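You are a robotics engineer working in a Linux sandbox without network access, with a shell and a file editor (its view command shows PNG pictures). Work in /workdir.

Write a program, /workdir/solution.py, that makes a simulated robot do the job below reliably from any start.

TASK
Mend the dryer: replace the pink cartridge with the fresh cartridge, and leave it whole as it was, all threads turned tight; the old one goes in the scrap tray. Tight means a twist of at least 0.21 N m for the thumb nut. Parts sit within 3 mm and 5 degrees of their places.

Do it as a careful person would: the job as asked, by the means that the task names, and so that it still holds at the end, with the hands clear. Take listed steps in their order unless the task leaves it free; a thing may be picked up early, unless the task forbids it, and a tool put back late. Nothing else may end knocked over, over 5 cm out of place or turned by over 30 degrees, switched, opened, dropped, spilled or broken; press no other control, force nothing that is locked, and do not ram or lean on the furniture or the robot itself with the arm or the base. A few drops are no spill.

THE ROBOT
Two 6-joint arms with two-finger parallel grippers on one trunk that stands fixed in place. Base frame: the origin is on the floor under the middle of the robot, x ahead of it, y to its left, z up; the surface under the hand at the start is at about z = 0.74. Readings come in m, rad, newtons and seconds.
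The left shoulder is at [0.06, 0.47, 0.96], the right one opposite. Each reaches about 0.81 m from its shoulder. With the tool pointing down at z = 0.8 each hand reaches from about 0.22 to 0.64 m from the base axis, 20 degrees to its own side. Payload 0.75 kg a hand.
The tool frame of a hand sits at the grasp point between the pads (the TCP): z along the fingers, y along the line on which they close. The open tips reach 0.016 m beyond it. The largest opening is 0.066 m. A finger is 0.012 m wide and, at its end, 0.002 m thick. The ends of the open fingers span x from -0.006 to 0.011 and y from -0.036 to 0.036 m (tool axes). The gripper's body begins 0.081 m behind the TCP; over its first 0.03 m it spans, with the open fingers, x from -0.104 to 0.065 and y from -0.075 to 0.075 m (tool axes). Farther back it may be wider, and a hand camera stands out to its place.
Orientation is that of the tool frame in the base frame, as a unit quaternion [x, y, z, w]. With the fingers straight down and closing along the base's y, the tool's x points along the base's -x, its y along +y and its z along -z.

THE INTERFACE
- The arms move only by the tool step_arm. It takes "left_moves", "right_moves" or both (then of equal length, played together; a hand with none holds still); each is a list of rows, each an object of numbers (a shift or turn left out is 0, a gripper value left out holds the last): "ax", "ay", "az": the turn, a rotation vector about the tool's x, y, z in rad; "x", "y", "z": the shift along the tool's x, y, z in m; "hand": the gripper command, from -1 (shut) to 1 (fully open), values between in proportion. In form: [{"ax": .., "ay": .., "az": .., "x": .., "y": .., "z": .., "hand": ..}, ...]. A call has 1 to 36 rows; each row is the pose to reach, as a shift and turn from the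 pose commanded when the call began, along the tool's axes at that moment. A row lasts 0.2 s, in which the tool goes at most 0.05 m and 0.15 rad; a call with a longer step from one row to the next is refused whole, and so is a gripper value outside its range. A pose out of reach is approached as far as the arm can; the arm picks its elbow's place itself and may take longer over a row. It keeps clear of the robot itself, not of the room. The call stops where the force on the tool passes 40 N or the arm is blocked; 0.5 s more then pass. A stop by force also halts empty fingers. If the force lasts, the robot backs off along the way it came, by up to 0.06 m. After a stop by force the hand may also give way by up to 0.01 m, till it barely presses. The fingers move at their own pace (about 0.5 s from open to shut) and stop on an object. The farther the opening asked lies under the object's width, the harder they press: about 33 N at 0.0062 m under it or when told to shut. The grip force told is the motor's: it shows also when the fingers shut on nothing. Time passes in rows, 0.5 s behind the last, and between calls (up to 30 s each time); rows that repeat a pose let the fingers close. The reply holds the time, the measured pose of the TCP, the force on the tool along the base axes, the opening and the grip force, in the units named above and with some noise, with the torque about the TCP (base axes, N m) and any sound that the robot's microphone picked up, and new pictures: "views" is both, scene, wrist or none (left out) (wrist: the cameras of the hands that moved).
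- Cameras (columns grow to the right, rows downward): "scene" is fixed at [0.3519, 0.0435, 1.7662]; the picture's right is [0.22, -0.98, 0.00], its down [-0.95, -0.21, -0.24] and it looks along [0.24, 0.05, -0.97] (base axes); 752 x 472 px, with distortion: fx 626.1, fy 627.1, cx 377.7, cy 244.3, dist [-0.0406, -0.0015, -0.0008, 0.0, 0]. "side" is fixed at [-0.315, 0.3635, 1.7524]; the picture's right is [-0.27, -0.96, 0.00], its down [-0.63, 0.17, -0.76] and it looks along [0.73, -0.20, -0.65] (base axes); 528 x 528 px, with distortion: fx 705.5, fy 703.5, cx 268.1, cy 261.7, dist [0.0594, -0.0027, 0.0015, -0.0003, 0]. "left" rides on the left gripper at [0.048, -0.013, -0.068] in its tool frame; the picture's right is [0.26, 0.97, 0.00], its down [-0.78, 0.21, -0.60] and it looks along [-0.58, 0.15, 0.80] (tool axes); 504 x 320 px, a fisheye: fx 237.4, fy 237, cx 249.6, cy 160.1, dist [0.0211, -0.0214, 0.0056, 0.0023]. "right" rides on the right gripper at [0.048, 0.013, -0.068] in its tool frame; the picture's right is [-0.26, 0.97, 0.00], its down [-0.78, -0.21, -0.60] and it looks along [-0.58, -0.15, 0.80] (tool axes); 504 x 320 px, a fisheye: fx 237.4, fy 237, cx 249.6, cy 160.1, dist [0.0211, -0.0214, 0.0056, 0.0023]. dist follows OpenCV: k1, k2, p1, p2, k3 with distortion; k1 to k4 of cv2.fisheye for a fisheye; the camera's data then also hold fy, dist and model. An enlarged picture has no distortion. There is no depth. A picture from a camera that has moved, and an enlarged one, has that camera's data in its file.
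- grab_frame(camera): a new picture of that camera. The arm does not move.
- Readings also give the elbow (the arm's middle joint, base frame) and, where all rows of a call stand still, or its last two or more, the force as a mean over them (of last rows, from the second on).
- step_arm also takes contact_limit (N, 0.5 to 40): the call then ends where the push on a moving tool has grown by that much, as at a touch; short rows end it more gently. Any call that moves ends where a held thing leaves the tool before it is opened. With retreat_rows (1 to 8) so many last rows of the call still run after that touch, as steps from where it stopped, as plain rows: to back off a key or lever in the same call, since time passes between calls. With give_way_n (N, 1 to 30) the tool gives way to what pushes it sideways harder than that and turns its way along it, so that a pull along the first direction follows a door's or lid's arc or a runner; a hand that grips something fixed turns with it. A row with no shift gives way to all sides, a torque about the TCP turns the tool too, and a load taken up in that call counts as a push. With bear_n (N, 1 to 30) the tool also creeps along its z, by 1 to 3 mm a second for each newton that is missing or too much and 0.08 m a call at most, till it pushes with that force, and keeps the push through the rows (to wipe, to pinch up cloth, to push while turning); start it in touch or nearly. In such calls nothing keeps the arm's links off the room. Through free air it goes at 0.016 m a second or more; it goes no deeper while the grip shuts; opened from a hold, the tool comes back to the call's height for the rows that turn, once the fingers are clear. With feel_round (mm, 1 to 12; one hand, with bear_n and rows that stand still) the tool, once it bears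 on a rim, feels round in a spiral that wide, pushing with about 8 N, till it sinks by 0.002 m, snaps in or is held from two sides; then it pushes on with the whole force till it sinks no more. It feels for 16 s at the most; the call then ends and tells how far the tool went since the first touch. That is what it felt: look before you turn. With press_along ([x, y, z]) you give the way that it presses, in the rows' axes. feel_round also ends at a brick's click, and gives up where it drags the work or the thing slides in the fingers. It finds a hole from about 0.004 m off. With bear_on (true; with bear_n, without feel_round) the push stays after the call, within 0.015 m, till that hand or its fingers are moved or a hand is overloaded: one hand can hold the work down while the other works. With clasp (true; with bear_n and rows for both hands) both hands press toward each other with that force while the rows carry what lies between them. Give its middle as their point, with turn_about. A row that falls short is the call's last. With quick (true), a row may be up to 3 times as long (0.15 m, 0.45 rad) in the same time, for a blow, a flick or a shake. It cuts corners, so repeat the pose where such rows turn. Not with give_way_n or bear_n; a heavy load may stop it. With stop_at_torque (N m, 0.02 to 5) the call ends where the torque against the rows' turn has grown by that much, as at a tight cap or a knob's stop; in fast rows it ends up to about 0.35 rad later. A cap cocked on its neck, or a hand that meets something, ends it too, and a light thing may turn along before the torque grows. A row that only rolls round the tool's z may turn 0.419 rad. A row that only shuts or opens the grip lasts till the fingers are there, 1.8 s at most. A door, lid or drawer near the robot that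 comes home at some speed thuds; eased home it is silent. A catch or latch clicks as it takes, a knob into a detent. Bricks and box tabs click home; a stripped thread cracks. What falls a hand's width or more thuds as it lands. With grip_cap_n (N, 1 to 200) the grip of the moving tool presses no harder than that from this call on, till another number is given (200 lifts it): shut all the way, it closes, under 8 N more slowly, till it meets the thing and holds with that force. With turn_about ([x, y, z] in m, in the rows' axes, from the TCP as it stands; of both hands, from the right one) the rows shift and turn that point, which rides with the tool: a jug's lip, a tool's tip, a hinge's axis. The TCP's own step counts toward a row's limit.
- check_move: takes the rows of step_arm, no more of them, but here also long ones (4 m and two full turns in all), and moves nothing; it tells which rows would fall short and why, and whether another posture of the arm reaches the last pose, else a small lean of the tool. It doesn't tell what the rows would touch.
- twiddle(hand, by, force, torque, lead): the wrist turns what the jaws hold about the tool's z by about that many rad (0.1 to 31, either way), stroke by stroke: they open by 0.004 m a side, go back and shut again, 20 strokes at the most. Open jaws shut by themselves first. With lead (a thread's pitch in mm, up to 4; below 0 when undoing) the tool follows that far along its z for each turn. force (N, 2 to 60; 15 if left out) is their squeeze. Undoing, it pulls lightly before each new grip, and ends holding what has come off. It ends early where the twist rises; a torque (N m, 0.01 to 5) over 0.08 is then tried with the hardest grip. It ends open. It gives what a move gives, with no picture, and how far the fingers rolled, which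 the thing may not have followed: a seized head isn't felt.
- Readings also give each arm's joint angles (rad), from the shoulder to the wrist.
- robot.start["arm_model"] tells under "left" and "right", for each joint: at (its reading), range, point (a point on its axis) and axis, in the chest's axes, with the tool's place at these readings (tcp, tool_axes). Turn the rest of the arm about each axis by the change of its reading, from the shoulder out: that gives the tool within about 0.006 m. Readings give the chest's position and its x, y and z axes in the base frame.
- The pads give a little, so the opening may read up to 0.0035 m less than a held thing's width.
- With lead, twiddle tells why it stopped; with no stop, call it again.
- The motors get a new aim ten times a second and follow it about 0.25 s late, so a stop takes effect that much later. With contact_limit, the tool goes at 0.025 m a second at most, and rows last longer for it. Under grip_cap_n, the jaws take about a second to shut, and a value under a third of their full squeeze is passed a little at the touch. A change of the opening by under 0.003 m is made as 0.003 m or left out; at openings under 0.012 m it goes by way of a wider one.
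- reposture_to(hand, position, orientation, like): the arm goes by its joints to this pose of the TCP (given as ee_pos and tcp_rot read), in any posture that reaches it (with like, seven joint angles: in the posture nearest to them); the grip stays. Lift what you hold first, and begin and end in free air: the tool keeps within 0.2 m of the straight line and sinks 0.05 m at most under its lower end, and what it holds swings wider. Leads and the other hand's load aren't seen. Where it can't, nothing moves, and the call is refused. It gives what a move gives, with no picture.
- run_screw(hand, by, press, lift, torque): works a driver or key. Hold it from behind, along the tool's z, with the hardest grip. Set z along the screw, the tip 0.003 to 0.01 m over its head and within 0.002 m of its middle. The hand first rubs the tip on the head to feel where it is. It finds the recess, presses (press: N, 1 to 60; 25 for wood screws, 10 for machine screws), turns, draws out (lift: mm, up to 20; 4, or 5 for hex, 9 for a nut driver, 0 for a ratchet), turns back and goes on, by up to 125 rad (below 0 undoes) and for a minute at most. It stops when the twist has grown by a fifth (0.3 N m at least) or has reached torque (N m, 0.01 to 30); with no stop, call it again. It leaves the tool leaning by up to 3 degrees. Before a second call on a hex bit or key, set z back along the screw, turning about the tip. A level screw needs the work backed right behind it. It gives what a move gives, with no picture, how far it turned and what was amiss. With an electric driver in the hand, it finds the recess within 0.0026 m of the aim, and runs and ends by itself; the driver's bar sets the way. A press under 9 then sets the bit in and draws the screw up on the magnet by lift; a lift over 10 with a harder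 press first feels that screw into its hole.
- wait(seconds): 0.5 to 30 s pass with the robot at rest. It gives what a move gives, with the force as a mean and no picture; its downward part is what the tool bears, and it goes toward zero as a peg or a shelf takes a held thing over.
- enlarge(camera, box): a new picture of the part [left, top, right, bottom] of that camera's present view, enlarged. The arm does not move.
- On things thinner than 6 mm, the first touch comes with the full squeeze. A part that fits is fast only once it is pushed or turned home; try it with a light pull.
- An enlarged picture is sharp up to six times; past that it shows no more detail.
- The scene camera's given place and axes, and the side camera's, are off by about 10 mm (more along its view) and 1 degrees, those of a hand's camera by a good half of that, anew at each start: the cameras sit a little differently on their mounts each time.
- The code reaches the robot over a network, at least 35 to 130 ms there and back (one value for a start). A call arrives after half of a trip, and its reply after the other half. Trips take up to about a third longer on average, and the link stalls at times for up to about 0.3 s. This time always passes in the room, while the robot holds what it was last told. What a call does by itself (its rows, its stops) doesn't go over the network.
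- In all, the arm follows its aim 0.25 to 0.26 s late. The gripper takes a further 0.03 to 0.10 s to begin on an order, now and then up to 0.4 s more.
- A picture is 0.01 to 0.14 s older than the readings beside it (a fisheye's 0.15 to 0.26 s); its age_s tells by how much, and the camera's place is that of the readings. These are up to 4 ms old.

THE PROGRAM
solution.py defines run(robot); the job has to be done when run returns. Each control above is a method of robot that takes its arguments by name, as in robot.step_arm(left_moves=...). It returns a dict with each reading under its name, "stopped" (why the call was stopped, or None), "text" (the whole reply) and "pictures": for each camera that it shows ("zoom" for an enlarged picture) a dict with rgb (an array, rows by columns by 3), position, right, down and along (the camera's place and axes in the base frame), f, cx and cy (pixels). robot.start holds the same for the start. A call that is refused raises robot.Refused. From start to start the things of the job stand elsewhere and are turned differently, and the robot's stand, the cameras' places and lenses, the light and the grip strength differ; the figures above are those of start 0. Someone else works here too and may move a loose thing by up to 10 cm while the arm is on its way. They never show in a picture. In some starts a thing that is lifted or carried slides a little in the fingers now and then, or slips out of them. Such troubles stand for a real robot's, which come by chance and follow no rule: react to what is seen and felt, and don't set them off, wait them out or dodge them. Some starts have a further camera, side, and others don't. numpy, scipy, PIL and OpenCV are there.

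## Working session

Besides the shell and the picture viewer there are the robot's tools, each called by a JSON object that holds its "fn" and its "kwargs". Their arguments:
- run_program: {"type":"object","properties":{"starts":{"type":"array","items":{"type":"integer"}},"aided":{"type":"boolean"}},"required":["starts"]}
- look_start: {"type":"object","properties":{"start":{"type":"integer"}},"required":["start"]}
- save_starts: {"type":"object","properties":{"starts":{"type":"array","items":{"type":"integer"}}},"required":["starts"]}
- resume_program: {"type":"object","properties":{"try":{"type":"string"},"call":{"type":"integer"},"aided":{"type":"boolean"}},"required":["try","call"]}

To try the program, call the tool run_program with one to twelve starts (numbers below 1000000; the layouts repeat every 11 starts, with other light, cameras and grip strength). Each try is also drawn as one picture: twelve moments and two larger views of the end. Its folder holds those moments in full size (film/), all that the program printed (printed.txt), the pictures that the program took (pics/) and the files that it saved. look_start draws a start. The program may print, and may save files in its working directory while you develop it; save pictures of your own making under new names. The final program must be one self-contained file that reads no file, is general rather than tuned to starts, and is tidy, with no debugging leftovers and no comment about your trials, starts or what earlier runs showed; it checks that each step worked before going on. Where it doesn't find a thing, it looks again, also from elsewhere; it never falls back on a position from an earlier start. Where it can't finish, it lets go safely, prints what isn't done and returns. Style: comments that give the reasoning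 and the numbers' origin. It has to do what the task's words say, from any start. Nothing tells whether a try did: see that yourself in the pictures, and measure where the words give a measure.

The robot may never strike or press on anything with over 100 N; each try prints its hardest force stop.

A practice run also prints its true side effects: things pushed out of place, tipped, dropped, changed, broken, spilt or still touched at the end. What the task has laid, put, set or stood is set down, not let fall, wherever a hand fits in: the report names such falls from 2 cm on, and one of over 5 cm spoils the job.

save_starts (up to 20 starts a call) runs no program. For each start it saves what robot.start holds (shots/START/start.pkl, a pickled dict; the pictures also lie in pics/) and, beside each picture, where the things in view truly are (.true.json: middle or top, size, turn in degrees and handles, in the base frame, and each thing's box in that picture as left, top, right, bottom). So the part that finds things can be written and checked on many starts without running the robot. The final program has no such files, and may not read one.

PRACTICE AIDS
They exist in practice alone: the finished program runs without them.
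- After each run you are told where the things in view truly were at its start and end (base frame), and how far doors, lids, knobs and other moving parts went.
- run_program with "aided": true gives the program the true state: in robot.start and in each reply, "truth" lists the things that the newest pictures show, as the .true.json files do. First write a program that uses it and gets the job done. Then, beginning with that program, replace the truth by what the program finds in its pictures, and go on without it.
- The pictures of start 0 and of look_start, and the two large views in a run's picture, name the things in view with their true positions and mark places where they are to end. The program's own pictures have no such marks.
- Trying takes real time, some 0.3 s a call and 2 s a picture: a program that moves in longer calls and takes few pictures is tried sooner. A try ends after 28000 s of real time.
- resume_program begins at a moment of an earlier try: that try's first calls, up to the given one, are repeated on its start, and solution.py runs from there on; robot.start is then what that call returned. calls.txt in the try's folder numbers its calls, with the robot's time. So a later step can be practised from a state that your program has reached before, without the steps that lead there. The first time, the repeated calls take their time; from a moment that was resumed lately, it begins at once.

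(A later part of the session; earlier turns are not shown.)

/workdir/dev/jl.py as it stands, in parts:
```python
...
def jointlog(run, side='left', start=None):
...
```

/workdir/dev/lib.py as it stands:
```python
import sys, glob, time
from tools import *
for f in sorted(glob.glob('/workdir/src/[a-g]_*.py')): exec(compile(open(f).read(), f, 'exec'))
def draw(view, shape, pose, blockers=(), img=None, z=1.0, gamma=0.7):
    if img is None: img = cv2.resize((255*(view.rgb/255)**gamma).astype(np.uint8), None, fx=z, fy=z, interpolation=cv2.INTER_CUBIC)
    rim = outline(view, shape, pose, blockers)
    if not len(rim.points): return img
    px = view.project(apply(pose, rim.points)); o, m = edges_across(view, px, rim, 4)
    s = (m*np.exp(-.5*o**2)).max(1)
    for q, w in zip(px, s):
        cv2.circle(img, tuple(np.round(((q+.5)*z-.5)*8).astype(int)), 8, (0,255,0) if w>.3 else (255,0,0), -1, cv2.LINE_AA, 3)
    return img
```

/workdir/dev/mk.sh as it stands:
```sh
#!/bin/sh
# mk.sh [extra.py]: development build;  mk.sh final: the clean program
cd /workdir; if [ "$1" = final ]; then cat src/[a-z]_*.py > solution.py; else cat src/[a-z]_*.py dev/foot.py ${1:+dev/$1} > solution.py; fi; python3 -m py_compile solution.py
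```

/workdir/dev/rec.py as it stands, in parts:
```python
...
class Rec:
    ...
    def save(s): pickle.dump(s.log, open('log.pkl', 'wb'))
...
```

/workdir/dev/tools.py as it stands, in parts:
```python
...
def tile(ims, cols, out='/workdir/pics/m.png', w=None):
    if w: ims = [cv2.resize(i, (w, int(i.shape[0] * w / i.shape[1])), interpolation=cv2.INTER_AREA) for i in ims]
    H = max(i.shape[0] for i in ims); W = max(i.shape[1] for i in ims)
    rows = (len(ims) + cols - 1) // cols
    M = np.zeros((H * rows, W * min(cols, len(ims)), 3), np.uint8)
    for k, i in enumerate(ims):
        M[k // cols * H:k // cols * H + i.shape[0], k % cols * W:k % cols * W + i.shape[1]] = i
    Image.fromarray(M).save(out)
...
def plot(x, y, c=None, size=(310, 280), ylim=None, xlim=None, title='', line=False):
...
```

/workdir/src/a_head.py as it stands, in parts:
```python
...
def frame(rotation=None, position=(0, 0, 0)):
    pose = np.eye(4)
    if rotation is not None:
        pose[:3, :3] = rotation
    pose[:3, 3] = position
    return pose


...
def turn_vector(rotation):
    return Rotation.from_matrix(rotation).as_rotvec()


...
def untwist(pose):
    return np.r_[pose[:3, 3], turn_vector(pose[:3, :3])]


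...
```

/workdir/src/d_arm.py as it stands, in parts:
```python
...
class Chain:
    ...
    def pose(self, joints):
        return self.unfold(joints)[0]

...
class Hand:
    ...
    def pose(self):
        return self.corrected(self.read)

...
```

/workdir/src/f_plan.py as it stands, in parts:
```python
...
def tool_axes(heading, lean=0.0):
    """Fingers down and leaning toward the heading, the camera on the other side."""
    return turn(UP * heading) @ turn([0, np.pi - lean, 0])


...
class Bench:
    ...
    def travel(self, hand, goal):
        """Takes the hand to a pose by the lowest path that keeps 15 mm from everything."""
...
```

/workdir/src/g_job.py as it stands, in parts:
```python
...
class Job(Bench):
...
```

```bash
cd /workdir && cat > dev/e8.py <<'E'

def main(robot):
    j = Job(robot); h = j.left
    j.travel(h, frame(tool_axes(-.4), (.45, .28, .98)))
    amp = np.array([15, 26, 20, 12, 14, 14]) / 1000; q0 = h.command.copy(); rec = []
    tri = np.r_[np.linspace(0, 1, 9), np.linspace(1, -1, 17)[1:], np.linspace(-1, 1, 17)[1:], np.linspace(1, -1, 17)[1:]]
    for t in tri:
        o = inv(h.chain.pose(h.command)); h.command = q0 + amp * t
        r = robot.step_arm(left_moves=[dict(zip(h.ROW, untwist(o @ h.chain.pose(h.command)).tolist()))] * 2)
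        rec.append(np.r_[amp * t, np.array(r['left_joint angles'])[h.chain.used], r['left_ft_force'], r['left_ft_torque']])
    np.save('tri.npy', np.array(rec))
E
dev/mk.sh e8.py
```

```text
(no output)
```

{"fn": "run_program", "kwargs": {"starts": [3,0,7], "aided": true}}

```text
start 3: the program ran to its end; ended at 59 s after 58 calls; force stops 0; side effects: none; picture: runs/013_start3/film.png
truly, at the start (base frame, m): fresh cartridge middle [0.384, 0.252, 0.777], turned -173.0 degrees; clear jacket middle [0.45, 0.334, 0.809], turned -45.0 degrees; dryer lid middle [0.45, 0.334, 0.862], turned -45.0 degrees; thumb nut middle [0.45, 0.334, 0.884], turned -45.0 degrees; pink cartridge middle [0.45, 0.334, 0.808], turned -45.0 degrees; gel tray top [0.346, 0.027, 0.744], turned -31.0 degrees; leaflet middle [0.581, 0.511, 0.873], turned -30.0 degrees
truly, at the end (base frame, m): fresh cartridge middle [0.384, 0.252, 0.777], turned -173.0 degrees; clear jacket middle [0.45, 0.334, 0.809], turned -45.0 degrees; dryer lid middle [0.45, 0.334, 0.862], turned -45.0 degrees; thumb nut middle [0.45, 0.334, 0.884], turned -45.0 degrees; pink cartridge middle [0.45, 0.334, 0.808], turned -45.0 degrees; gel tray top [0.346, 0.027, 0.744], turned -31.0 degrees; leaflet middle [0.581, 0.511, 0.873], turned -30.0 degrees; scrap tray middle [0.346, 0.027, 0.757], turned -31.0 degrees
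cpu 1

start 0: the program ran to its end; ended at 62 s after 58 calls; force stops 0; side effects: none; picture: runs/013_start0/film.png
truly, at the start (base frame, m): fresh cartridge middle [0.66, 0.149, 0.777], turned 43.0 degrees; clear jacket middle [0.556, 0.229, 0.809], turned -45.0 degrees; dryer lid middle [0.556, 0.229, 0.862], turned -45.0 degrees; thumb nut middle [0.556, 0.229, 0.884], turned -45.0 degrees; pink cartridge middle [0.556, 0.229, 0.808], turned -45.0 degrees; gel tray top [0.602, -0.074, 0.744], turned -33.0 degrees; leaflet middle [0.773, 0.352, 0.873], turned -54.0 degrees; safety goggles middle [0.45, 0.731, 0.777], turned -30.0 degrees
truly, at the end (base frame, m): fresh cartridge middle [0.66, 0.149, 0.777], turned 43.0 degrees; clear jacket middle [0.556, 0.229, 0.809], turned -45.0 degrees; dryer lid middle [0.556, 0.229, 0.862], turned -45.0 degrees; thumb nut middle [0.556, 0.229, 0.884], turned -45.0 degrees; pink cartridge middle [0.556, 0.229, 0.808], turned -45.0 degrees; gel tray top [0.602, -0.074, 0.744], turned -33.0 degrees; leaflet middle [0.773, 0.352, 0.873], turned -54.0 degrees; scrap tray middle [0.602, -0.074, 0.757], turned -33.0 degrees
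cpu 1

start 7: the program ran to its end; ended at 62 s after 58 calls; force stops 0; side effects: none; picture: runs/013_start7/film.png
truly, at the start (base frame, m): fresh cartridge middle [0.597, 0.191, 0.777], turned -87.0 degrees; clear jacket middle [0.556, 0.299, 0.809], turned -45.0 degrees; dryer lid middle [0.556, 0.299, 0.862], turned -45.0 degrees; thumb nut middle [0.556, 0.299, 0.884], turned -45.0 degrees; pink cartridge middle [0.556, 0.299, 0.808], turned -45.0 degrees; gel tray top [0.467, -0.019, 0.744], turned -71.0 degrees; scrap tray middle [0.467, -0.019, 0.757], turned -71.0 degrees
truly, at the end (base frame, m): fresh cartridge middle [0.597, 0.191, 0.777], turned -87.0 degrees; clear jacket middle [0.556, 0.299, 0.809], turned -45.0 degrees; dryer lid middle [0.556, 0.299, 0.862], turned -45.0 degrees; thumb nut middle [0.556, 0.299, 0.884], turned -45.0 degrees; pink cartridge middle [0.556, 0.299, 0.808], turned -45.0 degrees; gel tray top [0.467, -0.019, 0.744], turned -71.0 degrees; scrap tray middle [0.467, -0.019, 0.757], turned -71.0 degrees; leaflet middle [0.692, 0.495, 0.873], turned -56.0 degrees
cpu 1
```

```bash
cd /workdir/dev && cat > t18.py <<'E'
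from tools import *
ims=[]
for s in (3,0,7):
    a=np.load('/workdir/runs/013_start%d/tri.npy'%s); d=np.sign(np.diff(a[:,0],prepend=-1)); c=np.array([(0,0,255),(0,0,0),(255,0,0)])[d.astype(int)+1]
    for j in range(6): ims.append(plot(a[:,j]*1e3,(a[:,6+j]-a[:,6+j].mean())*1e3,c,line=True,title='start %d j%d'%(s,j),ylim=(-16,16)))
tile(ims,6)
E
python3 t18.py
```

```text
(no output)
```

View /workdir/pics/m.png

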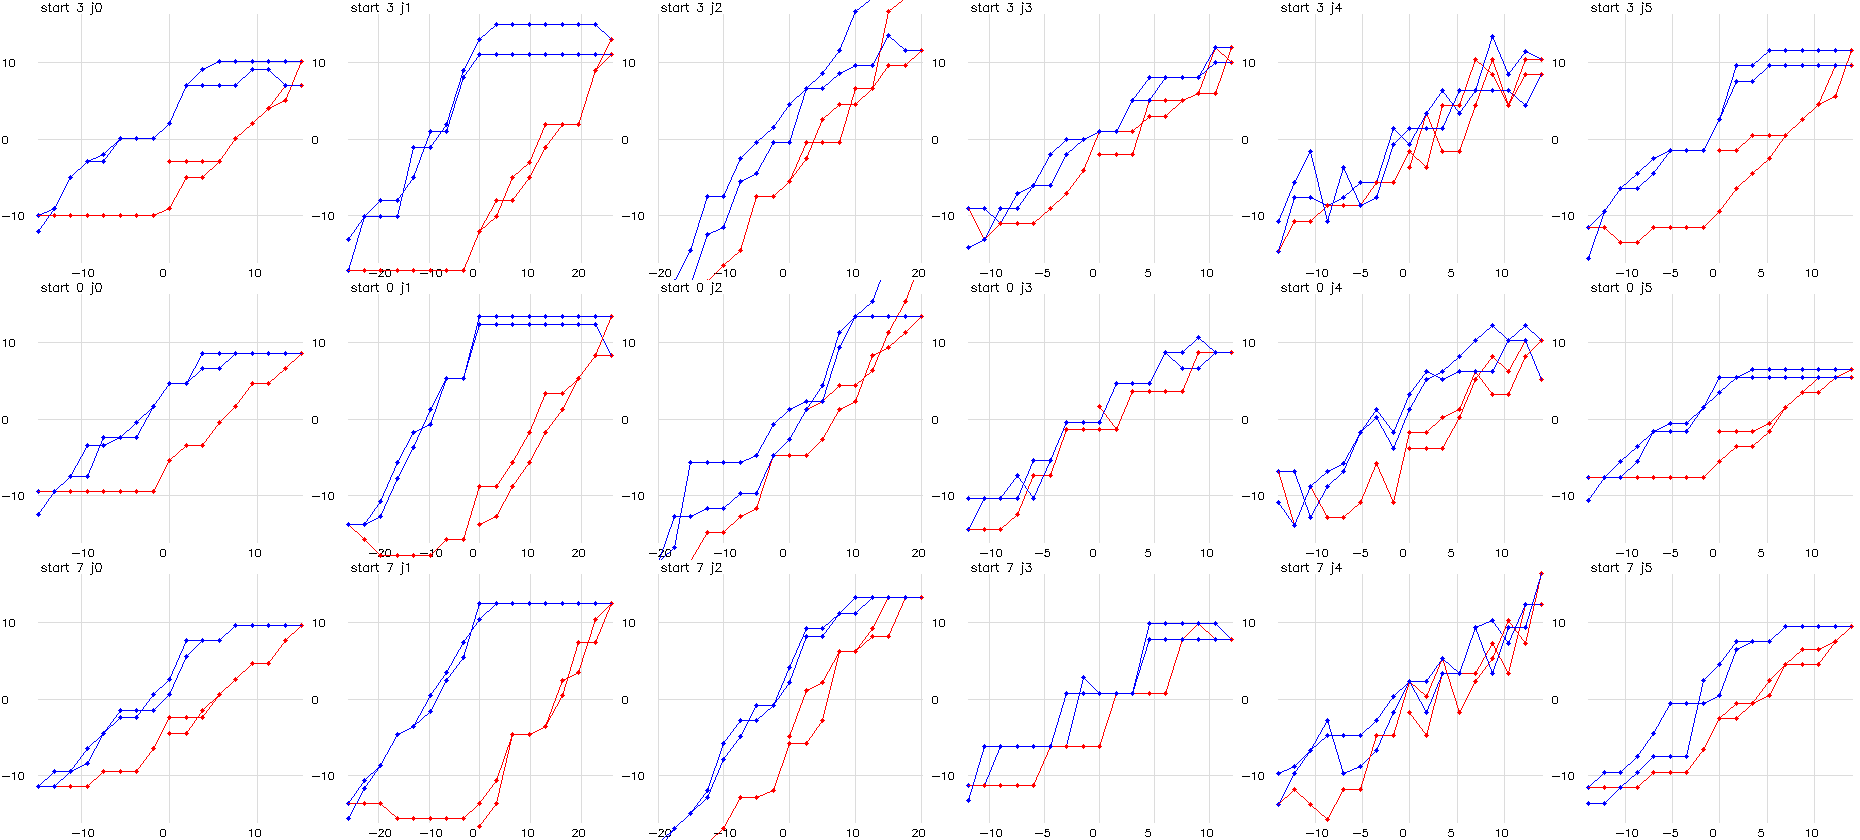

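```bash
cd /workdir/dev && cat > t18.py <<'E'
from jl import *
np.set_printoptions(precision=1,suppress=True,linewidth=200)
a=np.load('/workdir/runs/013_start3/tri.npy'); C,out=jointlog('013_start3'); out=out[-len(a):]
f=lambda v:' '.join('%6.1f'%x for x in v)
for r,o in list(zip(a,out))[6:44]:
    q=(r[6:12]-a[:,6:12].mean(0))*1e3
    print(f(r[:6]*1e3),'|',f(q-r[:6]*1e3),'|',f([(q-r[:6]*1e3)[[1,2,4]].sum()]),'|',f((o['P'][:3,3]-o['cmd'][:3,3])*1e3),'|',f(r[12:15]), np.round(o['rep']['clock'],1))
print(out[10]['rows'])
E
python3 t18.py; head -12 ../runs/013_start3/calls.txt
```

```text
  11.2   19.5   15.0    9.0   10.5   10.5 |   -7.2  -17.6    1.5   -3.1   -6.2   -6.0 |  -22.2 |    2.0    3.5    1.6 |   -0.5    0.9    1.0 10.5
  13.1   22.8   17.5   10.5   12.2   12.2 |   -8.1  -13.8    1.0    1.4   -3.9   -6.7 |  -16.7 |    1.6    3.0    1.1 |   -3.5    2.5    0.4 11.5
  15.0   26.0   20.0   12.0   14.0   14.0 |   -5.0  -15.1   -1.5   -2.1   -5.7   -2.5 |  -22.2 |    2.3    1.9    1.7 |   -0.5    1.4    2.5 12.5
  13.1   22.8   17.5   10.5   12.2   12.2 |   -3.1  -11.8    1.0   -0.6   -7.9   -0.7 |  -18.7 |    1.2    1.2   -0.4 |    2.3   -1.6    2.8 13.4
  11.2   19.5   15.0    9.0   10.5   10.5 |   -1.2   -8.6    3.5   -1.1   -4.2    1.0 |   -9.2 |   -0.2    1.3   -2.6 |   -1.8    1.4   -0.4 14.4
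   9.4   16.2   12.5    7.5    8.8    8.8 |    0.6   -5.3    6.0    0.4   -2.4    2.8 |   -1.7 |   -1.7    0.6   -4.6 |   -3.8    0.9   -1.2 15.3
   7.5   13.0   10.0    6.0    7.0    7.0 |    2.5   -2.1    6.5    1.9   -0.7    4.5 |    3.8 |   -2.7   -0.0   -5.9 |   -3.6    2.3   -2.5 16.3
   5.6    9.8    7.5    4.5    5.2    5.2 |    4.4    1.2    4.0    0.4   -1.9    6.3 |    3.3 |   -1.9   -0.9   -6.8 |    1.6   -1.1   -1.4 17.2
   3.8    6.5    5.0    3.0    3.5    3.5 |    5.3    4.4    3.5    1.9    2.8    6.0 |   10.8 |   -2.5   -1.1   -7.5 |   -3.5    1.1   -3.8 18.2
   1.9    3.2    2.5    1.5    1.8    1.8 |    5.1    7.7    4.0   -0.6    1.6    7.8 |   13.3 |   -2.3   -1.2   -9.4 |   -1.1   -1.3   -3.5 19.2
   0.0    0.0    0.0    0.0    0.0    0.0 |    2.0   10.9    4.5    0.9   -0.7    2.5 |   14.8 |   -2.1   -0.1  -10.8 |    0.9   -2.2   -3.6 20.1
  -1.9   -3.2   -2.5   -1.5   -1.8   -1.8 |    1.9   11.2    4.0    1.4    3.1    0.3 |   18.3 |   -1.9   -0.3  -11.1 |   -0.2   -1.6   -3.4 21.1
  -3.8   -6.5   -5.0   -3.0   -3.5   -3.5 |    3.8    7.4    4.5    2.9   -2.2    2.0 |    9.8 |   -1.7   -1.4   -9.4 |    2.3   -1.9   -2.4 22.0
  -5.6   -9.8   -7.5   -4.5   -5.2   -5.2 |    5.6   10.7    5.0    2.4   -0.4    3.8 |   15.3 |   -2.2   -1.5  -10.6 |    0.8   -0.7   -3.7 23.0
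  -7.5  -13.0  -10.0   -6.0   -7.0   -7.0 |    4.5    7.9    2.5   -0.1   -0.7    2.5 |    9.8 |   -1.2   -1.8   -9.4 |    3.4   -3.1   -2.5 24.0
  -9.4  -16.2  -12.5   -7.5   -8.8   -8.8 |    6.4    8.2    5.0    0.4    0.1    2.3 |   13.3 |   -1.9   -1.6   -9.7 |    0.0   -1.5   -2.9 24.9
 -11.2  -19.5  -15.0   -9.0  -10.5  -10.5 |    6.3   11.4    0.5   -2.1    2.8    4.0 |   14.8 |   -2.0   -1.8   -9.9 |   -0.5   -0.8   -3.9 25.9
 -13.1  -22.8  -17.5  -10.5  -12.2  -12.2 |    4.1   12.7   -1.0    1.4    4.6    2.8 |   16.3 |   -1.6   -1.9  -10.3 |   -0.3   -1.3   -4.0 26.8
 -15.0  -26.0  -20.0  -12.0  -14.0  -14.0 |    5.0    8.9    0.5    2.9   -0.7    2.5 |    8.8 |   -1.2   -2.5   -9.0 |    4.1   -3.5   -1.5 27.8
 -13.1  -22.8  -17.5  -10.5  -12.2  -12.2 |    3.1    5.7   -2.0   -2.6    1.6    0.8 |    5.3 |   -0.0   -1.1   -6.7 |    1.1   -1.4   -3.1 28.8
 -11.2  -19.5  -15.0   -9.0  -10.5  -10.5 |    1.3    2.4   -4.5   -2.1   -0.2   -3.0 |   -2.2 |    1.1   -0.5   -4.4 |    4.2   -2.6    0.5 29.7
  -9.4  -16.2  -12.5   -7.5   -8.8   -8.8 |   -0.6   -0.8   -6.0   -3.6    0.1   -4.7 |   -6.7 |    1.4    0.5   -2.6 |    0.2    0.8   -0.8 30.7
  -7.5  -13.0  -10.0   -6.0   -7.0   -7.0 |   -2.5   -4.1   -6.5   -5.1   -1.7   -4.5 |  -12.2 |    2.4    1.1   -0.8 |    4.1   -1.2    2.1 31.6
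  -5.6   -9.8   -7.5   -4.5   -5.2   -5.2 |   -4.4   -7.3   -7.0   -4.6   -3.4   -6.2 |  -17.7 |    2.8    2.0    0.3 |    3.7   -1.0    2.9 32.6
  -3.8   -6.5   -5.0   -3.0   -3.5   -3.5 |   -6.2  -10.6   -2.5   -4.1   -2.2   -8.0 |  -15.2 |    2.1    3.0    0.7 |   -4.1    2.0   -0.1 33.5
  -1.9   -3.2   -2.5   -1.5   -1.8   -1.8 |   -8.1  -13.8   -5.0   -2.6   -3.9   -9.7 |  -22.7 |    3.1    3.2    2.7 |    1.8    0.4    1.7 34.5
   0.0    0.0    0.0    0.0    0.0    0.0 |   -9.0  -12.1   -5.5    0.9   -1.7   -9.5 |  -19.2 |    3.0    3.1    2.2 |   -2.7    1.9    1.1 35.5
   1.9    3.2    2.5    1.5    1.8    1.8 |   -6.9  -13.3   -3.0   -0.6   -5.4   -8.2 |  -21.7 |    2.9    2.7    2.1 |    2.1   -0.8    2.3 36.4
   3.8    6.5    5.0    3.0    3.5    3.5 |   -8.7  -11.6   -5.5   -2.1    0.8   -8.0 |  -16.2 |    2.5    3.4    1.5 |   -3.7    3.2    0.1 37.4
   5.6    9.8    7.5    4.5    5.2    5.2 |   -8.6  -12.8   -8.0   -1.6   -0.9   -7.7 |  -21.7 |    3.4    3.2    3.4 |    1.7    0.7    2.0 38.4
   7.5   13.0   10.0    6.0    7.0    7.0 |   -7.5  -11.1   -3.5   -3.1    3.3   -6.5 |  -11.2 |    1.8    3.4    1.0 |   -4.8    3.4   -0.2 39.3
   9.4   16.2   12.5    7.5    8.8    8.8 |   -7.4  -14.3   -6.0   -2.6   -0.4   -6.2 |  -20.7 |    2.7    3.1    2.7 |    0.2    0.5    2.4 40.3
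  11.2   19.5   15.0    9.0   10.5   10.5 |   -7.2  -17.6   -5.5   -3.1   -6.2   -6.0 |  -29.2 |    3.5    2.9    3.5 |    1.0    0.9    3.1 41.2
  13.1   22.8   17.5   10.5   12.2   12.2 |   -6.1  -13.8   -8.0   -4.6   -1.9   -2.7 |  -23.7 |    3.3    2.4    3.1 |   -1.1    1.3    2.5 42.2
  15.0   26.0   20.0   12.0   14.0   14.0 |   -8.0  -13.1   -8.5   -0.1   -3.7   -4.5 |  -25.2 |    3.3    2.1    3.1 |    0.9    1.2    3.2 43.1
  13.1   22.8   17.5   10.5   12.2   12.2 |   -6.1   -7.8   -6.0    1.4   -0.9   -2.7 |  -14.7 |    1.9    1.6    0.1 |    1.5   -0.2    1.9 44.1
  11.2   19.5   15.0    9.0   10.5   10.5 |   -2.2   -4.6   -1.5   -1.1   -2.2   -1.0 |   -8.2 |    1.0    1.3   -2.1 |    3.0   -0.8    0.8 45.1
   9.4   16.2   12.5    7.5    8.8    8.8 |   -0.4   -1.3   -3.0    0.4    4.6    0.8 |    0.3 |   -0.7    1.2   -3.4 |   -6.7    2.4   -2.5 46.0
[{'x': -0.0009514507038444198, 'y': 0.0010264340377080794, 'z': -0.0021391566413482277, 'ax': -0.0009103749184290145, 'ay': -0.007581744323512387, 'az': 0.00016886031764308006}, {'x': -0.0009514507038444198, 'y': 0.0010264340377080794, 'z': -0.0021391566413482277, 'ax': -0.0009103749184290145, 'ay': -0.007581744323512387, 'az': 0.00016886031764308006}]
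1 3.8 s step_arm
2 4.8 s step_arm
3 5.8 s step_arm
4 6.7 s step_arm
5 7.7 s step_arm
6 8.6 s step_arm
7 9.6 s step_arm
8 10.5 s step_arm
9 11.5 s step_arm
10 12.5 s step_arm
11 13.4 s step_arm
12 14.4 s step_arm
```

```bash
cd /workdir && cat > dev/e8.py <<'E'

def main(robot):
    j = Job(robot); h = j.left
    j.travel(h, frame(tool_axes(-.4), (.45, .28, .98)))
    rec = []
    def go(row, tag):
        r = robot.step_arm(left_moves=[row] * 2)
        rec.append(np.r_[tag, np.array(r['left_joint angles'])[h.chain.used], r['left_mean force'], r['left_ft_torque']])
    def joint(k, d, tag):
        o = inv(h.chain.pose(h.command)); h.command = h.command + np.eye(6)[k] * d
        go(dict(zip(h.ROW, untwist(o @ h.chain.pose(h.command)).tolist())), tag)
    for i in range(30): joint(4, .001, 0)
    for i in range(30): joint(1, .001 if i < 22 else -.001, 1)
    for i in range(30): go(dict(x=.00025), 2)
    for i in range(30): go(dict(ay=.001), 3)
    for i in range(30): go(dict(z=.0005), 4)
    for i in range(30): go(dict(z=0.), 5)
    np.save('tri.npy', np.array(rec))
E
dev/mk.sh e8.py
cat > dev/t18.py <<'E'
from tools import *
import sys
ims=[]; a=np.load('/workdir/runs/%s/tri.npy'%sys.argv[1])
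for col,name in ((2,'shoulder'),(3,'elbow'),(5,'wrist'),(7,'Fx')):
    for t in range(6):
        b=a[a[:,0]==t]; v=(b[:,col]-b[0,col])*1e3 if col<7 else b[:,col]
        ims.append(plot(np.arange(len(b)),v,line=True,title='%s probe %d'%(name,t),size=(310,220),ylim=(min(v.min(),-3),max(v.max(),3))))
tile(ims,6)
E
```

```text
(no output)
```

{"fn": "run_program", "kwargs": {"starts": [3], "aided": true}}

```text
start 3: the program crashed; ended at 5 s after 2 calls; force stops 0; side effects: none; picture: runs/014_start3/film.png
truly, at the start (base frame, m): fresh cartridge middle [0.384, 0.252, 0.777], turned -173.0 degrees; clear jacket middle [0.45, 0.334, 0.809], turned -45.0 degrees; dryer lid middle [0.45, 0.334, 0.862], turned -45.0 degrees; thumb nut middle [0.45, 0.334, 0.884], turned -45.0 degrees; pink cartridge middle [0.45, 0.334, 0.808], turned -45.0 degrees; gel tray top [0.346, 0.027, 0.744], turned -31.0 degrees; leaflet middle [0.581, 0.511, 0.873], turned -30.0 degrees
truly, at the end (base frame, m): fresh cartridge middle [0.384, 0.252, 0.777], turned -173.0 degrees; clear jacket middle [0.45, 0.334, 0.809], turned -45.0 degrees; dryer lid middle [0.45, 0.334, 0.862], turned -45.0 degrees; thumb nut middle [0.45, 0.334, 0.884], turned -45.0 degrees; pink cartridge middle [0.45, 0.334, 0.808], turned -45.0 degrees; gel tray top [0.346, 0.027, 0.744], turned -31.0 degrees; leaflet middle [0.581, 0.511, 0.873], turned -30.0 degrees; scrap tray middle [0.346, 0.027, 0.757], turned -31.0 degrees
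Traceback (most recent call last):
KeyError: 'left_mean force'

cpu 1

Traceback (most recent call last):
  File "solution.py", line 1341, in run
    try: (globals().get('main') or _run)(REC)
         ~~~~~~~~~~~~~~~~~~~~~~~~~~~~~~~^^^^^
  File "solution.py", line 1366, in main
    for i in range(30): joint(4, .001, 0)
                        ~~~~~^^^^^^^^^^^^
  File "solution.py", line 1365, in joint
    go(dict(zip(h.ROW, untwist(o @ h.chain.pose(h.command)).tolist())), tag)
    ~~^^^^^^^^^^^^^^^^^^^^^^^^^^^^^^^^^^^^^^^^^^^^^^^^^^^^^^^^^^^^^^^^^^^^^^
  File "solution.py", line 1362, in go
    rec.append(np.r_[tag, np.array(r['left_joint angles'])[h.chain.used], r['left_mean force'], r['left_ft_torque']])
                                                                          ~^^^^^^^^^^^^^^^^^^^
KeyError: 'left_mean force'
```

```bash
cd /workdir/dev && python3 t18.py 014_start3
```

```text
Traceback (most recent call last):
  File "/workdir/dev/t18.py", line 3, in <module>
    ims=[]; a=np.load('/workdir/runs/%s/tri.npy'%sys.argv[1])
              ~~~~~~~^^^^^^^^^^^^^^^^^^^^^^^^^^^^^^^^^^^^^^^^
FileNotFoundError: [Errno 2] No such file or directory: '/workdir/runs/014_start3/tri.npy'
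```

```bash
cd /workdir && sed -i "s/r\['left_mean force'\]/r['left_ft_force']/" dev/e8.py && dev/mk.sh e8.py
```

```text
(no output)
```

{"fn": "run_program", "kwargs": {"starts": [3], "aided": true}}

```text
start 3: the program ran to its end; ended at 177 s after 181 calls; force stops 0; side effects: none; picture: runs/015_start3/film.png
truly, at the start (base frame, m): fresh cartridge middle [0.384, 0.252, 0.777], turned -173.0 degrees; clear jacket middle [0.45, 0.334, 0.809], turned -45.0 degrees; dryer lid middle [0.45, 0.334, 0.862], turned -45.0 degrees; thumb nut middle [0.45, 0.334, 0.884], turned -45.0 degrees; pink cartridge middle [0.45, 0.334, 0.808], turned -45.0 degrees; gel tray top [0.346, 0.027, 0.744], turned -31.0 degrees; leaflet middle [0.581, 0.511, 0.873], turned -30.0 degrees
truly, at the end (base frame, m): fresh cartridge middle [0.384, 0.252, 0.777], turned -173.0 degrees; clear jacket middle [0.45, 0.334, 0.809], turned -45.0 degrees; dryer lid middle [0.45, 0.334, 0.862], turned -45.0 degrees; thumb nut middle [0.45, 0.334, 0.884], turned -45.0 degrees; pink cartridge middle [0.45, 0.334, 0.808], turned -45.0 degrees; gel tray top [0.346, 0.027, 0.744], turned -31.0 degrees; leaflet middle [0.581, 0.511, 0.873], turned -30.0 degrees; scrap tray middle [0.346, 0.027, 0.757], turned -31.0 degrees
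cpu 2
```

```bash
cd /workdir/dev && python3 t18.py 015_start3
```

```text
(no output)
```

View /workdir/pics/m.png

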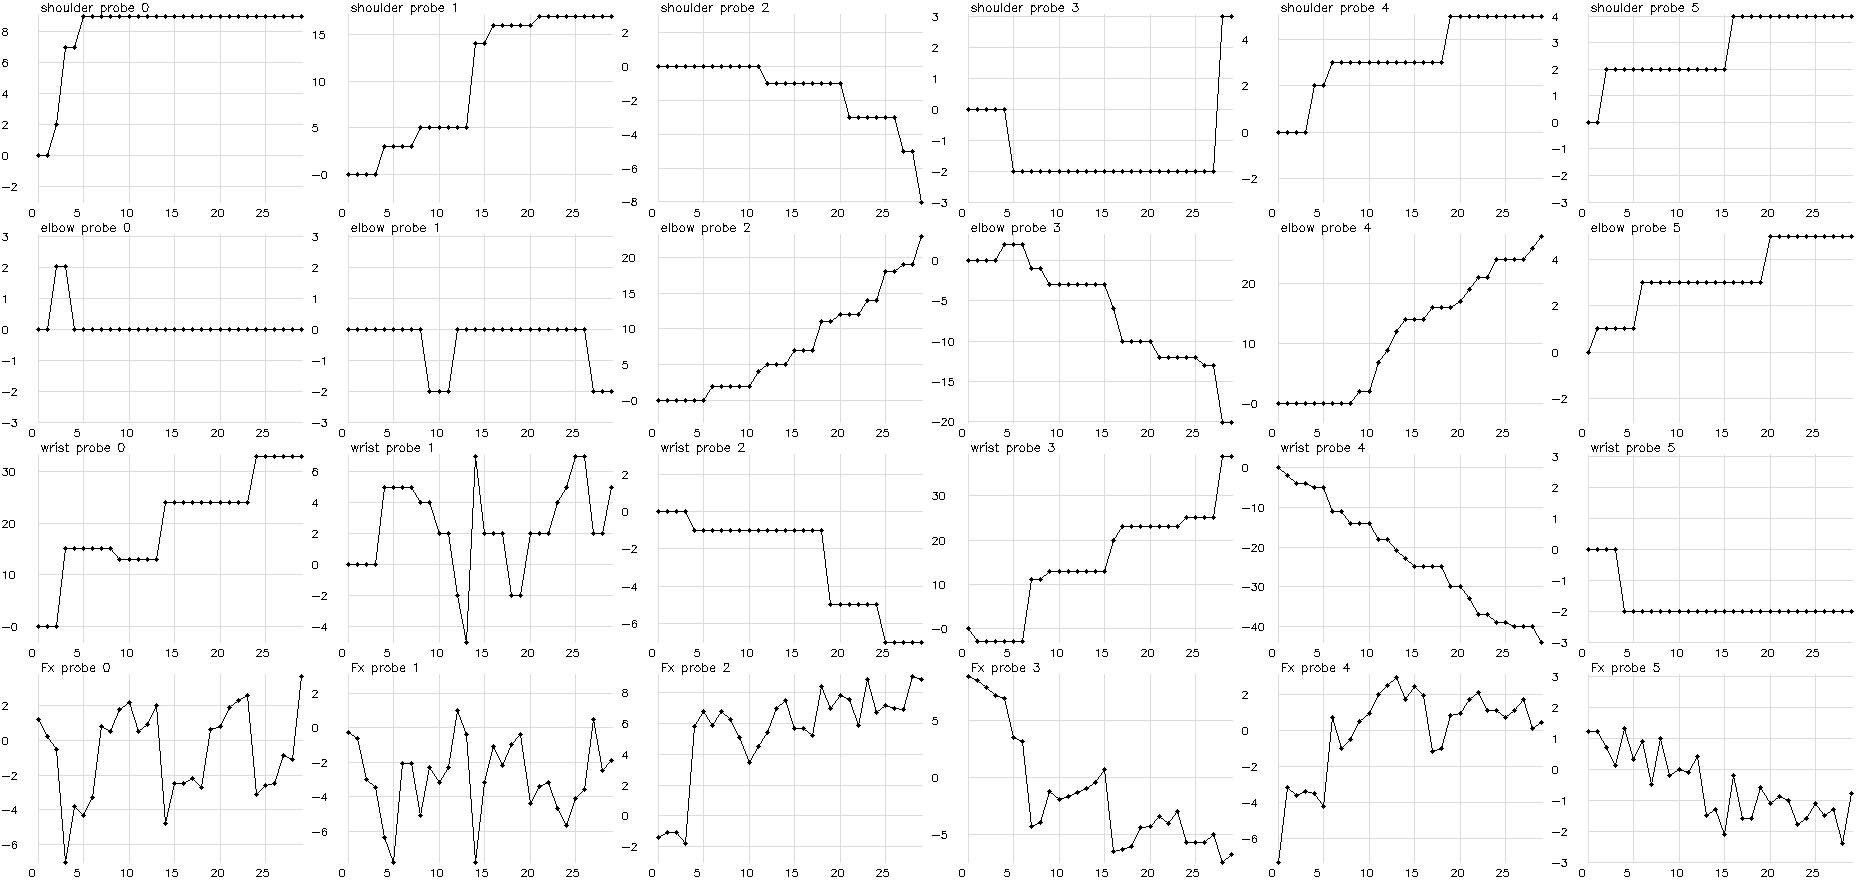

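```bash
cd /workdir && sed -i "s/r = robot.step_arm(left_moves=\[row\] \* 2)/r = robot.step_arm(left_moves=[dict(row, az=row.get('az', 0) + .03), row, row])/" dev/e8.py && sed -i "s/for i in range(30): joint(1, .001 if i < 22 else -.001, 1)/for i in range(60): joint(1, .002 if i < 20 or i >= 45 else -.002, 1)/; s/for i in range(30): go(dict(z=0.), 5)/for i in range(60): joint(2, .001 if i < 15 or i >= 40 else -.001, 5)/; s/for i in range(30): joint(4, .001, 0)/for i in range(45): joint(4, .001 if i < 15 or i >= 30 else -.001, 0)/; s/for i in range(30): go(dict(ay=.001), 3)/for i in range(45): joint(3, .001 if i < 15 or i >= 30 else -.001, 3)/" dev/e8.py && dev/mk.sh e8.py; sed -i "s/(5,'wrist'),/(4,'forearm'),(5,'wrist'),/" dev/t18.py
```

```text
(no output)
```

{"fn": "run_program", "kwargs": {"starts": [3], "aided": true}}

```text
start 3: the program ran to its end; ended at 318 s after 271 calls; force stops 0; side effects: none; picture: runs/016_start3/film.png
truly, at the start (base frame, m): fresh cartridge middle [0.384, 0.252, 0.777], turned -173.0 degrees; clear jacket middle [0.45, 0.334, 0.809], turned -45.0 degrees; dryer lid middle [0.45, 0.334, 0.862], turned -45.0 degrees; thumb nut middle [0.45, 0.334, 0.884], turned -45.0 degrees; pink cartridge middle [0.45, 0.334, 0.808], turned -45.0 degrees; gel tray top [0.346, 0.027, 0.744], turned -31.0 degrees; leaflet middle [0.581, 0.511, 0.873], turned -30.0 degrees
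truly, at the end (base frame, m): fresh cartridge middle [0.384, 0.252, 0.777], turned -173.0 degrees; clear jacket middle [0.45, 0.334, 0.809], turned -45.0 degrees; dryer lid middle [0.45, 0.334, 0.862], turned -45.0 degrees; thumb nut middle [0.45, 0.334, 0.884], turned -45.0 degrees; pink cartridge middle [0.45, 0.334, 0.808], turned -45.0 degrees; gel tray top [0.346, 0.027, 0.744], turned -31.0 degrees; leaflet middle [0.581, 0.511, 0.873], turned -30.0 degrees; scrap tray middle [0.346, 0.027, 0.757], turned -31.0 degrees
cpu 2
```

```bash
cd /workdir/dev && python3 t18.py 016_start3
```

```text
(no output)
```

View /workdir/pics/m.png

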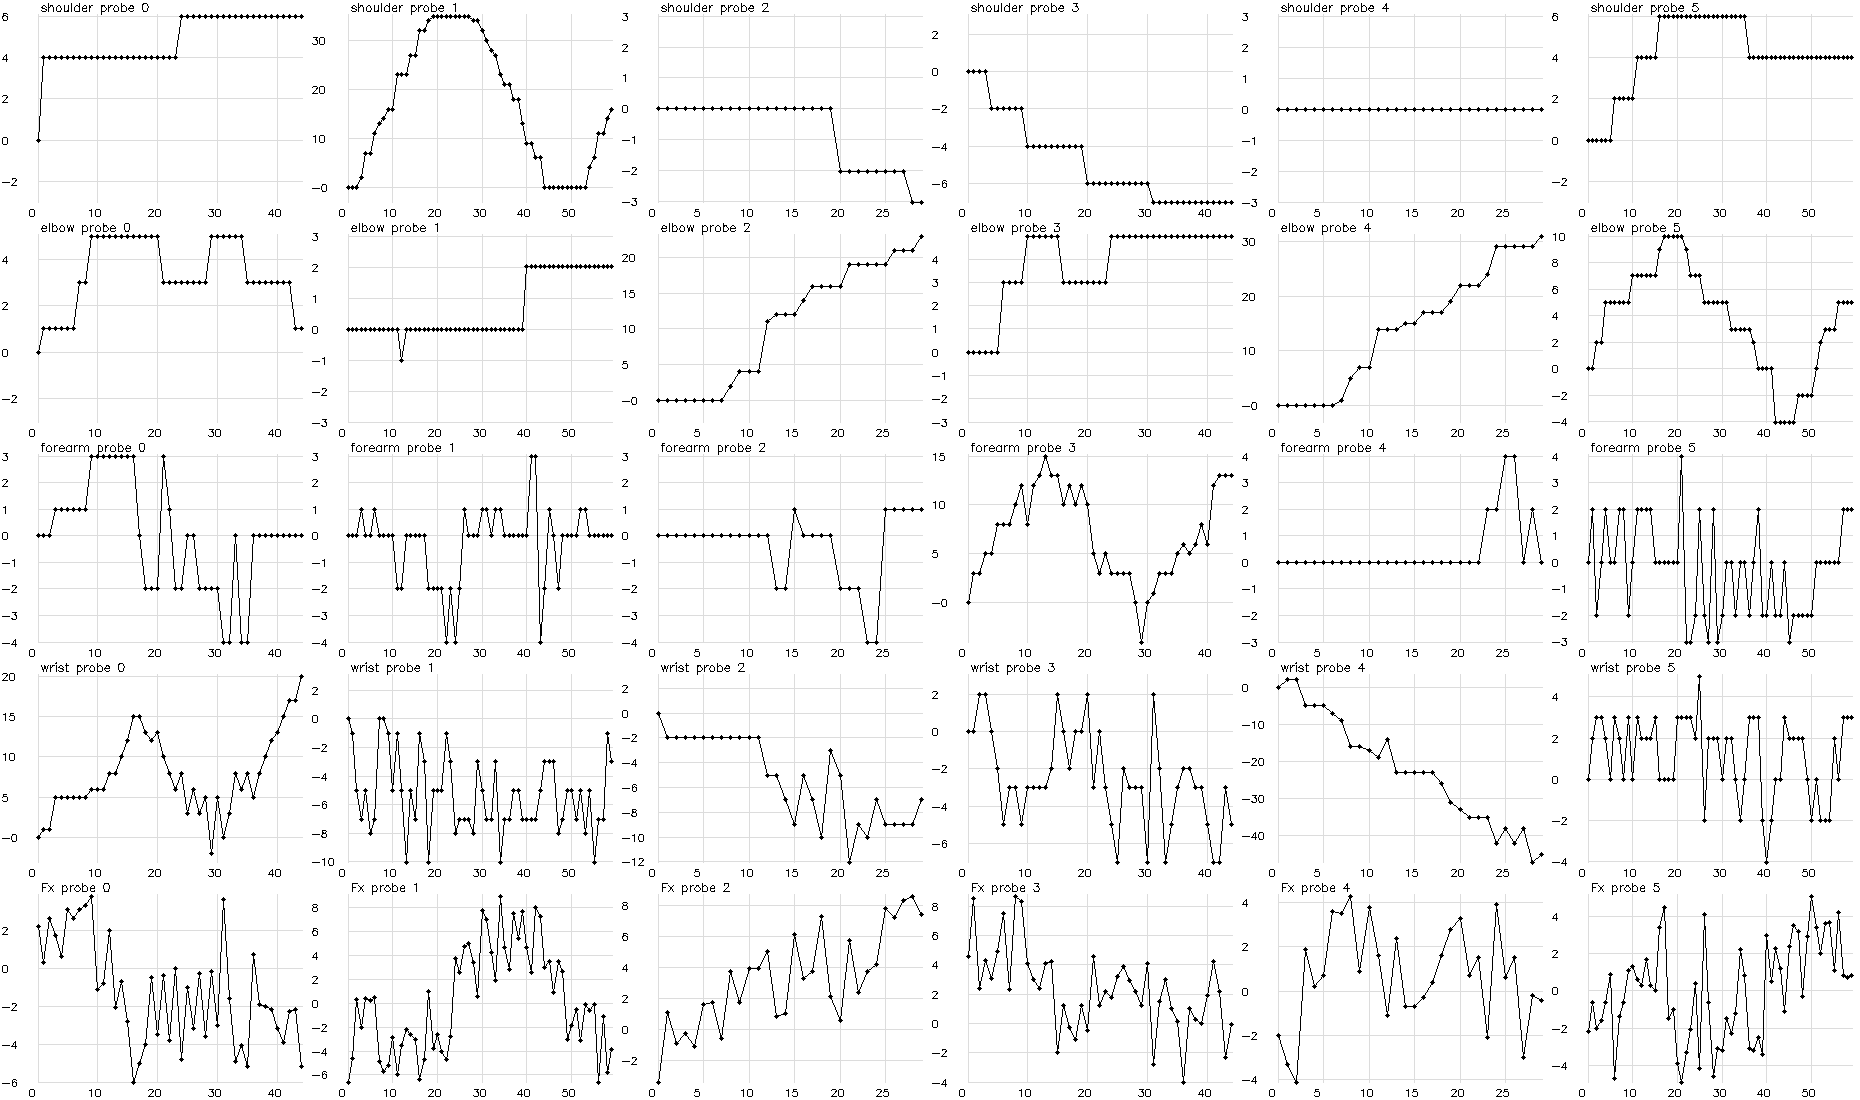

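```bash
cd /workdir/dev; cat > t17.py <<'E'
from jl import *
np.set_printoptions(precision=2,suppress=True,linewidth=200)
for run in ('012_start3','013_start0','013_start7'):
    C,out=jointlog(run); D=[]
    for o in out:
        P=C.pose(np.array(o['rep']['left_joint angles'])[C.used]); D.append(np.r_[(o['P']-P)[:3,3],turn_vector(o['P'][:3,:3]@P[:3,:3].T)]*1e3)
    D=np.array(D); print(D.mean(0),D.std(0),abs(D).max(0))
E
python3 t17.py; python3 jl.py 012_start3 14 32;  python3 jl.py 012_start3 82 92; python3 jl.py 012_start3 378 394
```

```text
[ 0.25  0.04 -0.03 -0.08  0.11 -0.12] [0.27 0.3  0.31 0.98 1.23 1.29] [1.06 0.88 0.9  3.29 3.21 3.37]
[ 0.01 -0.22 -0.06 -0.02  0.12 -0.6 ] [0.25 0.27 0.31 1.   1.26 0.94] [0.58 0.75 0.99 2.25 2.71 2.63]
[ 0.03 -0.06 -0.04 -0.26  0.05  0.04] [0.23 0.23 0.33 0.98 1.22 1.07] [0.48 0.61 0.86 2.19 3.21 2.72]
 14  2 dq   -1.1    1.7   -3.0   -4.5    1.9   -0.9 | lag   -6.0  -17.9   -0.4    6.3   -7.7   -6.9 | F   -0.9    0.5   -3.6
 15  2 dq   -2.7   -4.9    1.7    7.5   -7.9   -0.4 | lag   -4.8  -17.3   -3.9    3.9   -1.5    1.4 | F    3.4   -1.3   -2.7
 16  1 dq    0.6    0.2   -2.3   -4.3    4.6    4.7 | lag   -5.5  -17.5   -1.6    8.2   -6.1   -3.3 | F   -0.7   -0.4   -3.5
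 17  7 dq   -1.5   -1.9   -1.0    4.5   -4.4 -2640.9 | lag   -3.9  -16.2    0.2    3.3   -3.5  -14.2 | F    2.8   -1.9   -2.6
 18  2 dq    0.6    0.2   -0.6   -5.0   10.8    1.0 | lag    2.5    1.4    0.6    3.9   -3.3    4.8 | F   -5.0    1.8   -0.3
 19  1 dq    0.6   -0.5    1.5    1.2   -3.7    2.0 | lag    1.9    1.9   -1.0    2.7    0.3    2.9 | F   -4.5    0.9   -0.1
 20 14 dq    3.3   -1.2   -2.1   -7.9    4.3 5378.9 | lag   -1.6    3.1    1.0   11.4   -3.9    9.5 | F   -2.8    0.6    2.1
 21  2 dq   -0.1    1.3   -3.1    1.9    5.9    5.4 | lag   -1.7  -26.7   -9.0    9.3    9.3    4.2 | F    1.3   -1.9  -15.9
 22  2 dq   -0.5   -0.1    1.0    0.2   -2.8   -0.6 | lag   -0.8   -7.5   -0.2    6.5   -3.1    0.9 | F    3.4   -0.5   -1.6
 23  1 dq    0.0    0.0    0.0    0.0    0.0    0.0 | lag   -0.8   -7.5   -0.2    6.5   -3.1    0.9 | F    1.4    0.0   -0.7
 24 14 dq   -0.3   -0.6   -2.1   -1.9    4.4 -5375.6 | lag   -0.3   -6.9    1.9    7.5   -7.6  -20.5 | F   -1.6    1.3   -1.4
 25  2 dq    0.7    1.3    0.9    7.9  -11.6   -4.9 | lag   -6.8    1.4    7.7    7.5   -3.7   -3.3 | F    1.2   -1.6    2.9
 26  2 dq   -1.8    1.3    1.2   -1.6    4.6    1.0 | lag   -7.4    0.1    9.5    4.1   -1.3   -4.3 | F    0.1   -0.9    1.4
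 27  2 dq    0.1   -0.7    4.4    0.5    2.6   -0.1 | lag   -7.5  -17.2    7.0    8.6   -2.7   -5.1 | F    6.0   -2.8   -1.8
 28  2 dq   -0.1   -0.4    0.8    0.7   -9.3    1.5 | lag   -8.1  -16.8   -1.8    7.9   -0.4   -7.5 | F    2.9   -1.6   -2.7
 29  1 dq   -0.7   -0.2   -0.0    2.1   -0.5   -1.7 | lag   -7.4  -16.6   -1.8    5.7    0.1   -5.7 | F    4.2   -2.2   -0.5
 30 14 dq   -1.6   -1.8   -1.4   -0.5    3.7 5362.0 | lag   -6.0  -14.7   -0.4    7.0   -3.6   14.1 | F   -0.5   -1.2    0.0
 31  2 dq   -0.2    0.4   -1.7    1.9    3.4    9.7 | lag   -5.9  -26.3   -9.2    5.0   14.1    4.4 | F    1.4   -0.1   -9.8
 32  2 dq   -0.3    0.5    0.0    0.0   -0.5   -0.3 | lag   -4.5   -8.6    2.1    6.8   -3.4   -3.7 | F    3.4   -2.1    0.0
[ 0.3  0.3  1.7  0.1  1.1 -0.1]
 82 21 dq    2.8  526.4 -909.6  -12.8  397.3 -2104.8 | lag    5.6  -14.6   18.1    5.5  -14.9   -2.6 | F  -13.7    4.7   -2.2
 83 11 dq    5.0  255.8    7.0   -3.9 -267.1 -629.1 | lag    8.1   -7.9   27.9    6.0  -15.6   -7.0 | F    2.3    0.1    3.3
 85  2 dq    0.4    1.1   13.9    1.0   -9.0   -8.2 | lag    9.2  -20.2   32.1    3.7  -18.6   -1.9 | F    6.2   -2.0    0.8
 86  2 dq    5.3   13.2    3.1   -2.9   -7.9    2.2 | lag    5.2  -13.7   34.3    4.9  -21.0    3.9 | F   -0.2    0.6    2.6
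 87  2 dq   -0.7    7.2    2.7    1.5  -14.2    0.8 | lag   -1.1   -8.0   32.2    8.5  -20.3    3.0 | F    1.4    0.0    5.8
 88  2 dq    0.7    1.6   -2.8   -1.0   -4.7    3.0 | lag   -1.8   -1.0   35.0    9.5  -24.1   -0.0 | F   -1.2    1.1    9.0
 89  2 dq   -1.0    0.6   -0.9    3.2   -6.3   -2.1 | lag   -0.7    2.9   35.6    6.2  -22.1   -6.0 | F    2.9   -1.1   12.4
 90  2 dq    0.0    0.5   -2.1    0.3    3.6   -2.0 | lag    5.9  -11.6   30.2    6.0  -18.8   -1.1 | F  -12.0    5.8    4.4
 91  1 dq    0.6    4.6   -4.7   -0.0    0.1    0.6 | lag    5.3  -16.2   34.9    6.0  -18.9   -1.8 | F   -0.5    0.8    2.2
 92  5 dq    0.1  -29.3  -13.7    1.6   67.1    0.0 | lag    4.8  -42.8   26.5    4.3  -15.4    1.7 | F    6.0   -3.1   -4.2
[ 0.3  0.3  1.7  0.1  1.1 -0.1]
378  1 dq    0.2   -5.7   -1.3    0.7   -3.2   -0.1 | lag   -0.2  -20.1    3.4    2.1    1.6    0.4 | F    5.3   -2.5   -2.6
379 11 dq    8.6  731.6 -900.2    4.3  163.6   14.5 | lag    4.6  -19.4   44.7    7.1  -23.2   -7.1 | F    0.5   -0.3    4.0
381  3 dq    2.1    7.3   73.6   -5.4  -78.1   -2.0 | lag    4.2  -12.2   29.8    2.3  -12.5   -5.1 | F    1.3    0.0    1.5
382  2 dq   -0.1    0.4   -1.0   -3.0    9.0    2.9 | lag   -2.9  -30.9   19.3    5.3  -12.1    0.6 | F    1.3    0.7   -1.8
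383  2 dq   -0.0    0.9  -14.0    2.9    4.6    1.5 | lag   -2.9  -37.0   23.2    7.5  -17.0   -1.0 | F    2.0   -0.5   -2.8
384  2 dq    0.1   -1.7    0.7   -0.0    1.1    0.1 | lag   -3.0  -40.9   30.3    7.5  -24.5   -9.1 | F   -2.3    1.7   -2.4
385  2 dq   -0.0   -2.4    3.3    4.5  -13.6   -5.9 | lag   -2.9  -42.5   29.6    3.0  -16.2   -5.1 | F   11.7   -5.0   -3.7
386  2 dq   -0.2   -1.7   -3.1   -7.5   11.9    4.4 | lag   -2.8  -42.8   25.3    5.7  -20.0   -1.3 | F   -0.7    0.2   -4.0
387  4 dq    0.2   25.6    8.7    4.1  -50.9   -3.8 | lag   -2.7  -13.6   25.5    6.9  -13.7   -6.0 | F   -6.4    2.5    2.6
389  2 dq    0.3    6.7    4.9    0.1    2.5    0.2 | lag   -3.7  -10.8   29.9    6.8  -15.1    0.9 | F   -0.5    0.2    3.0
390  2 dq    0.1    2.7    4.7   -1.8   -5.2    2.6 | lag   -4.8  -10.9   27.3    8.6  -16.8    0.3 | F   -0.8   -0.1    5.6
391  1 dq   -7.3    0.2    0.7   -0.2   -2.8   -3.0 | lag    2.6  -11.1   26.7    8.8  -14.0    3.3 | F    3.8   -1.5    6.0
392  4 dq    0.7  -15.2   -4.6    3.1   41.6    0.0 | lag    1.6  -46.9   25.9    5.6  -20.9    3.3 | F    0.9    0.6   -4.5
394  2 dq   -0.0  -13.2   -3.4    1.4   12.4   -0.2 | lag    1.5  -43.9   25.9    4.1  -15.6    3.6 | F    6.7   -1.8   -5.3
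[ 0.3  0.3  1.7  0.1  1.1 -0.1]
```

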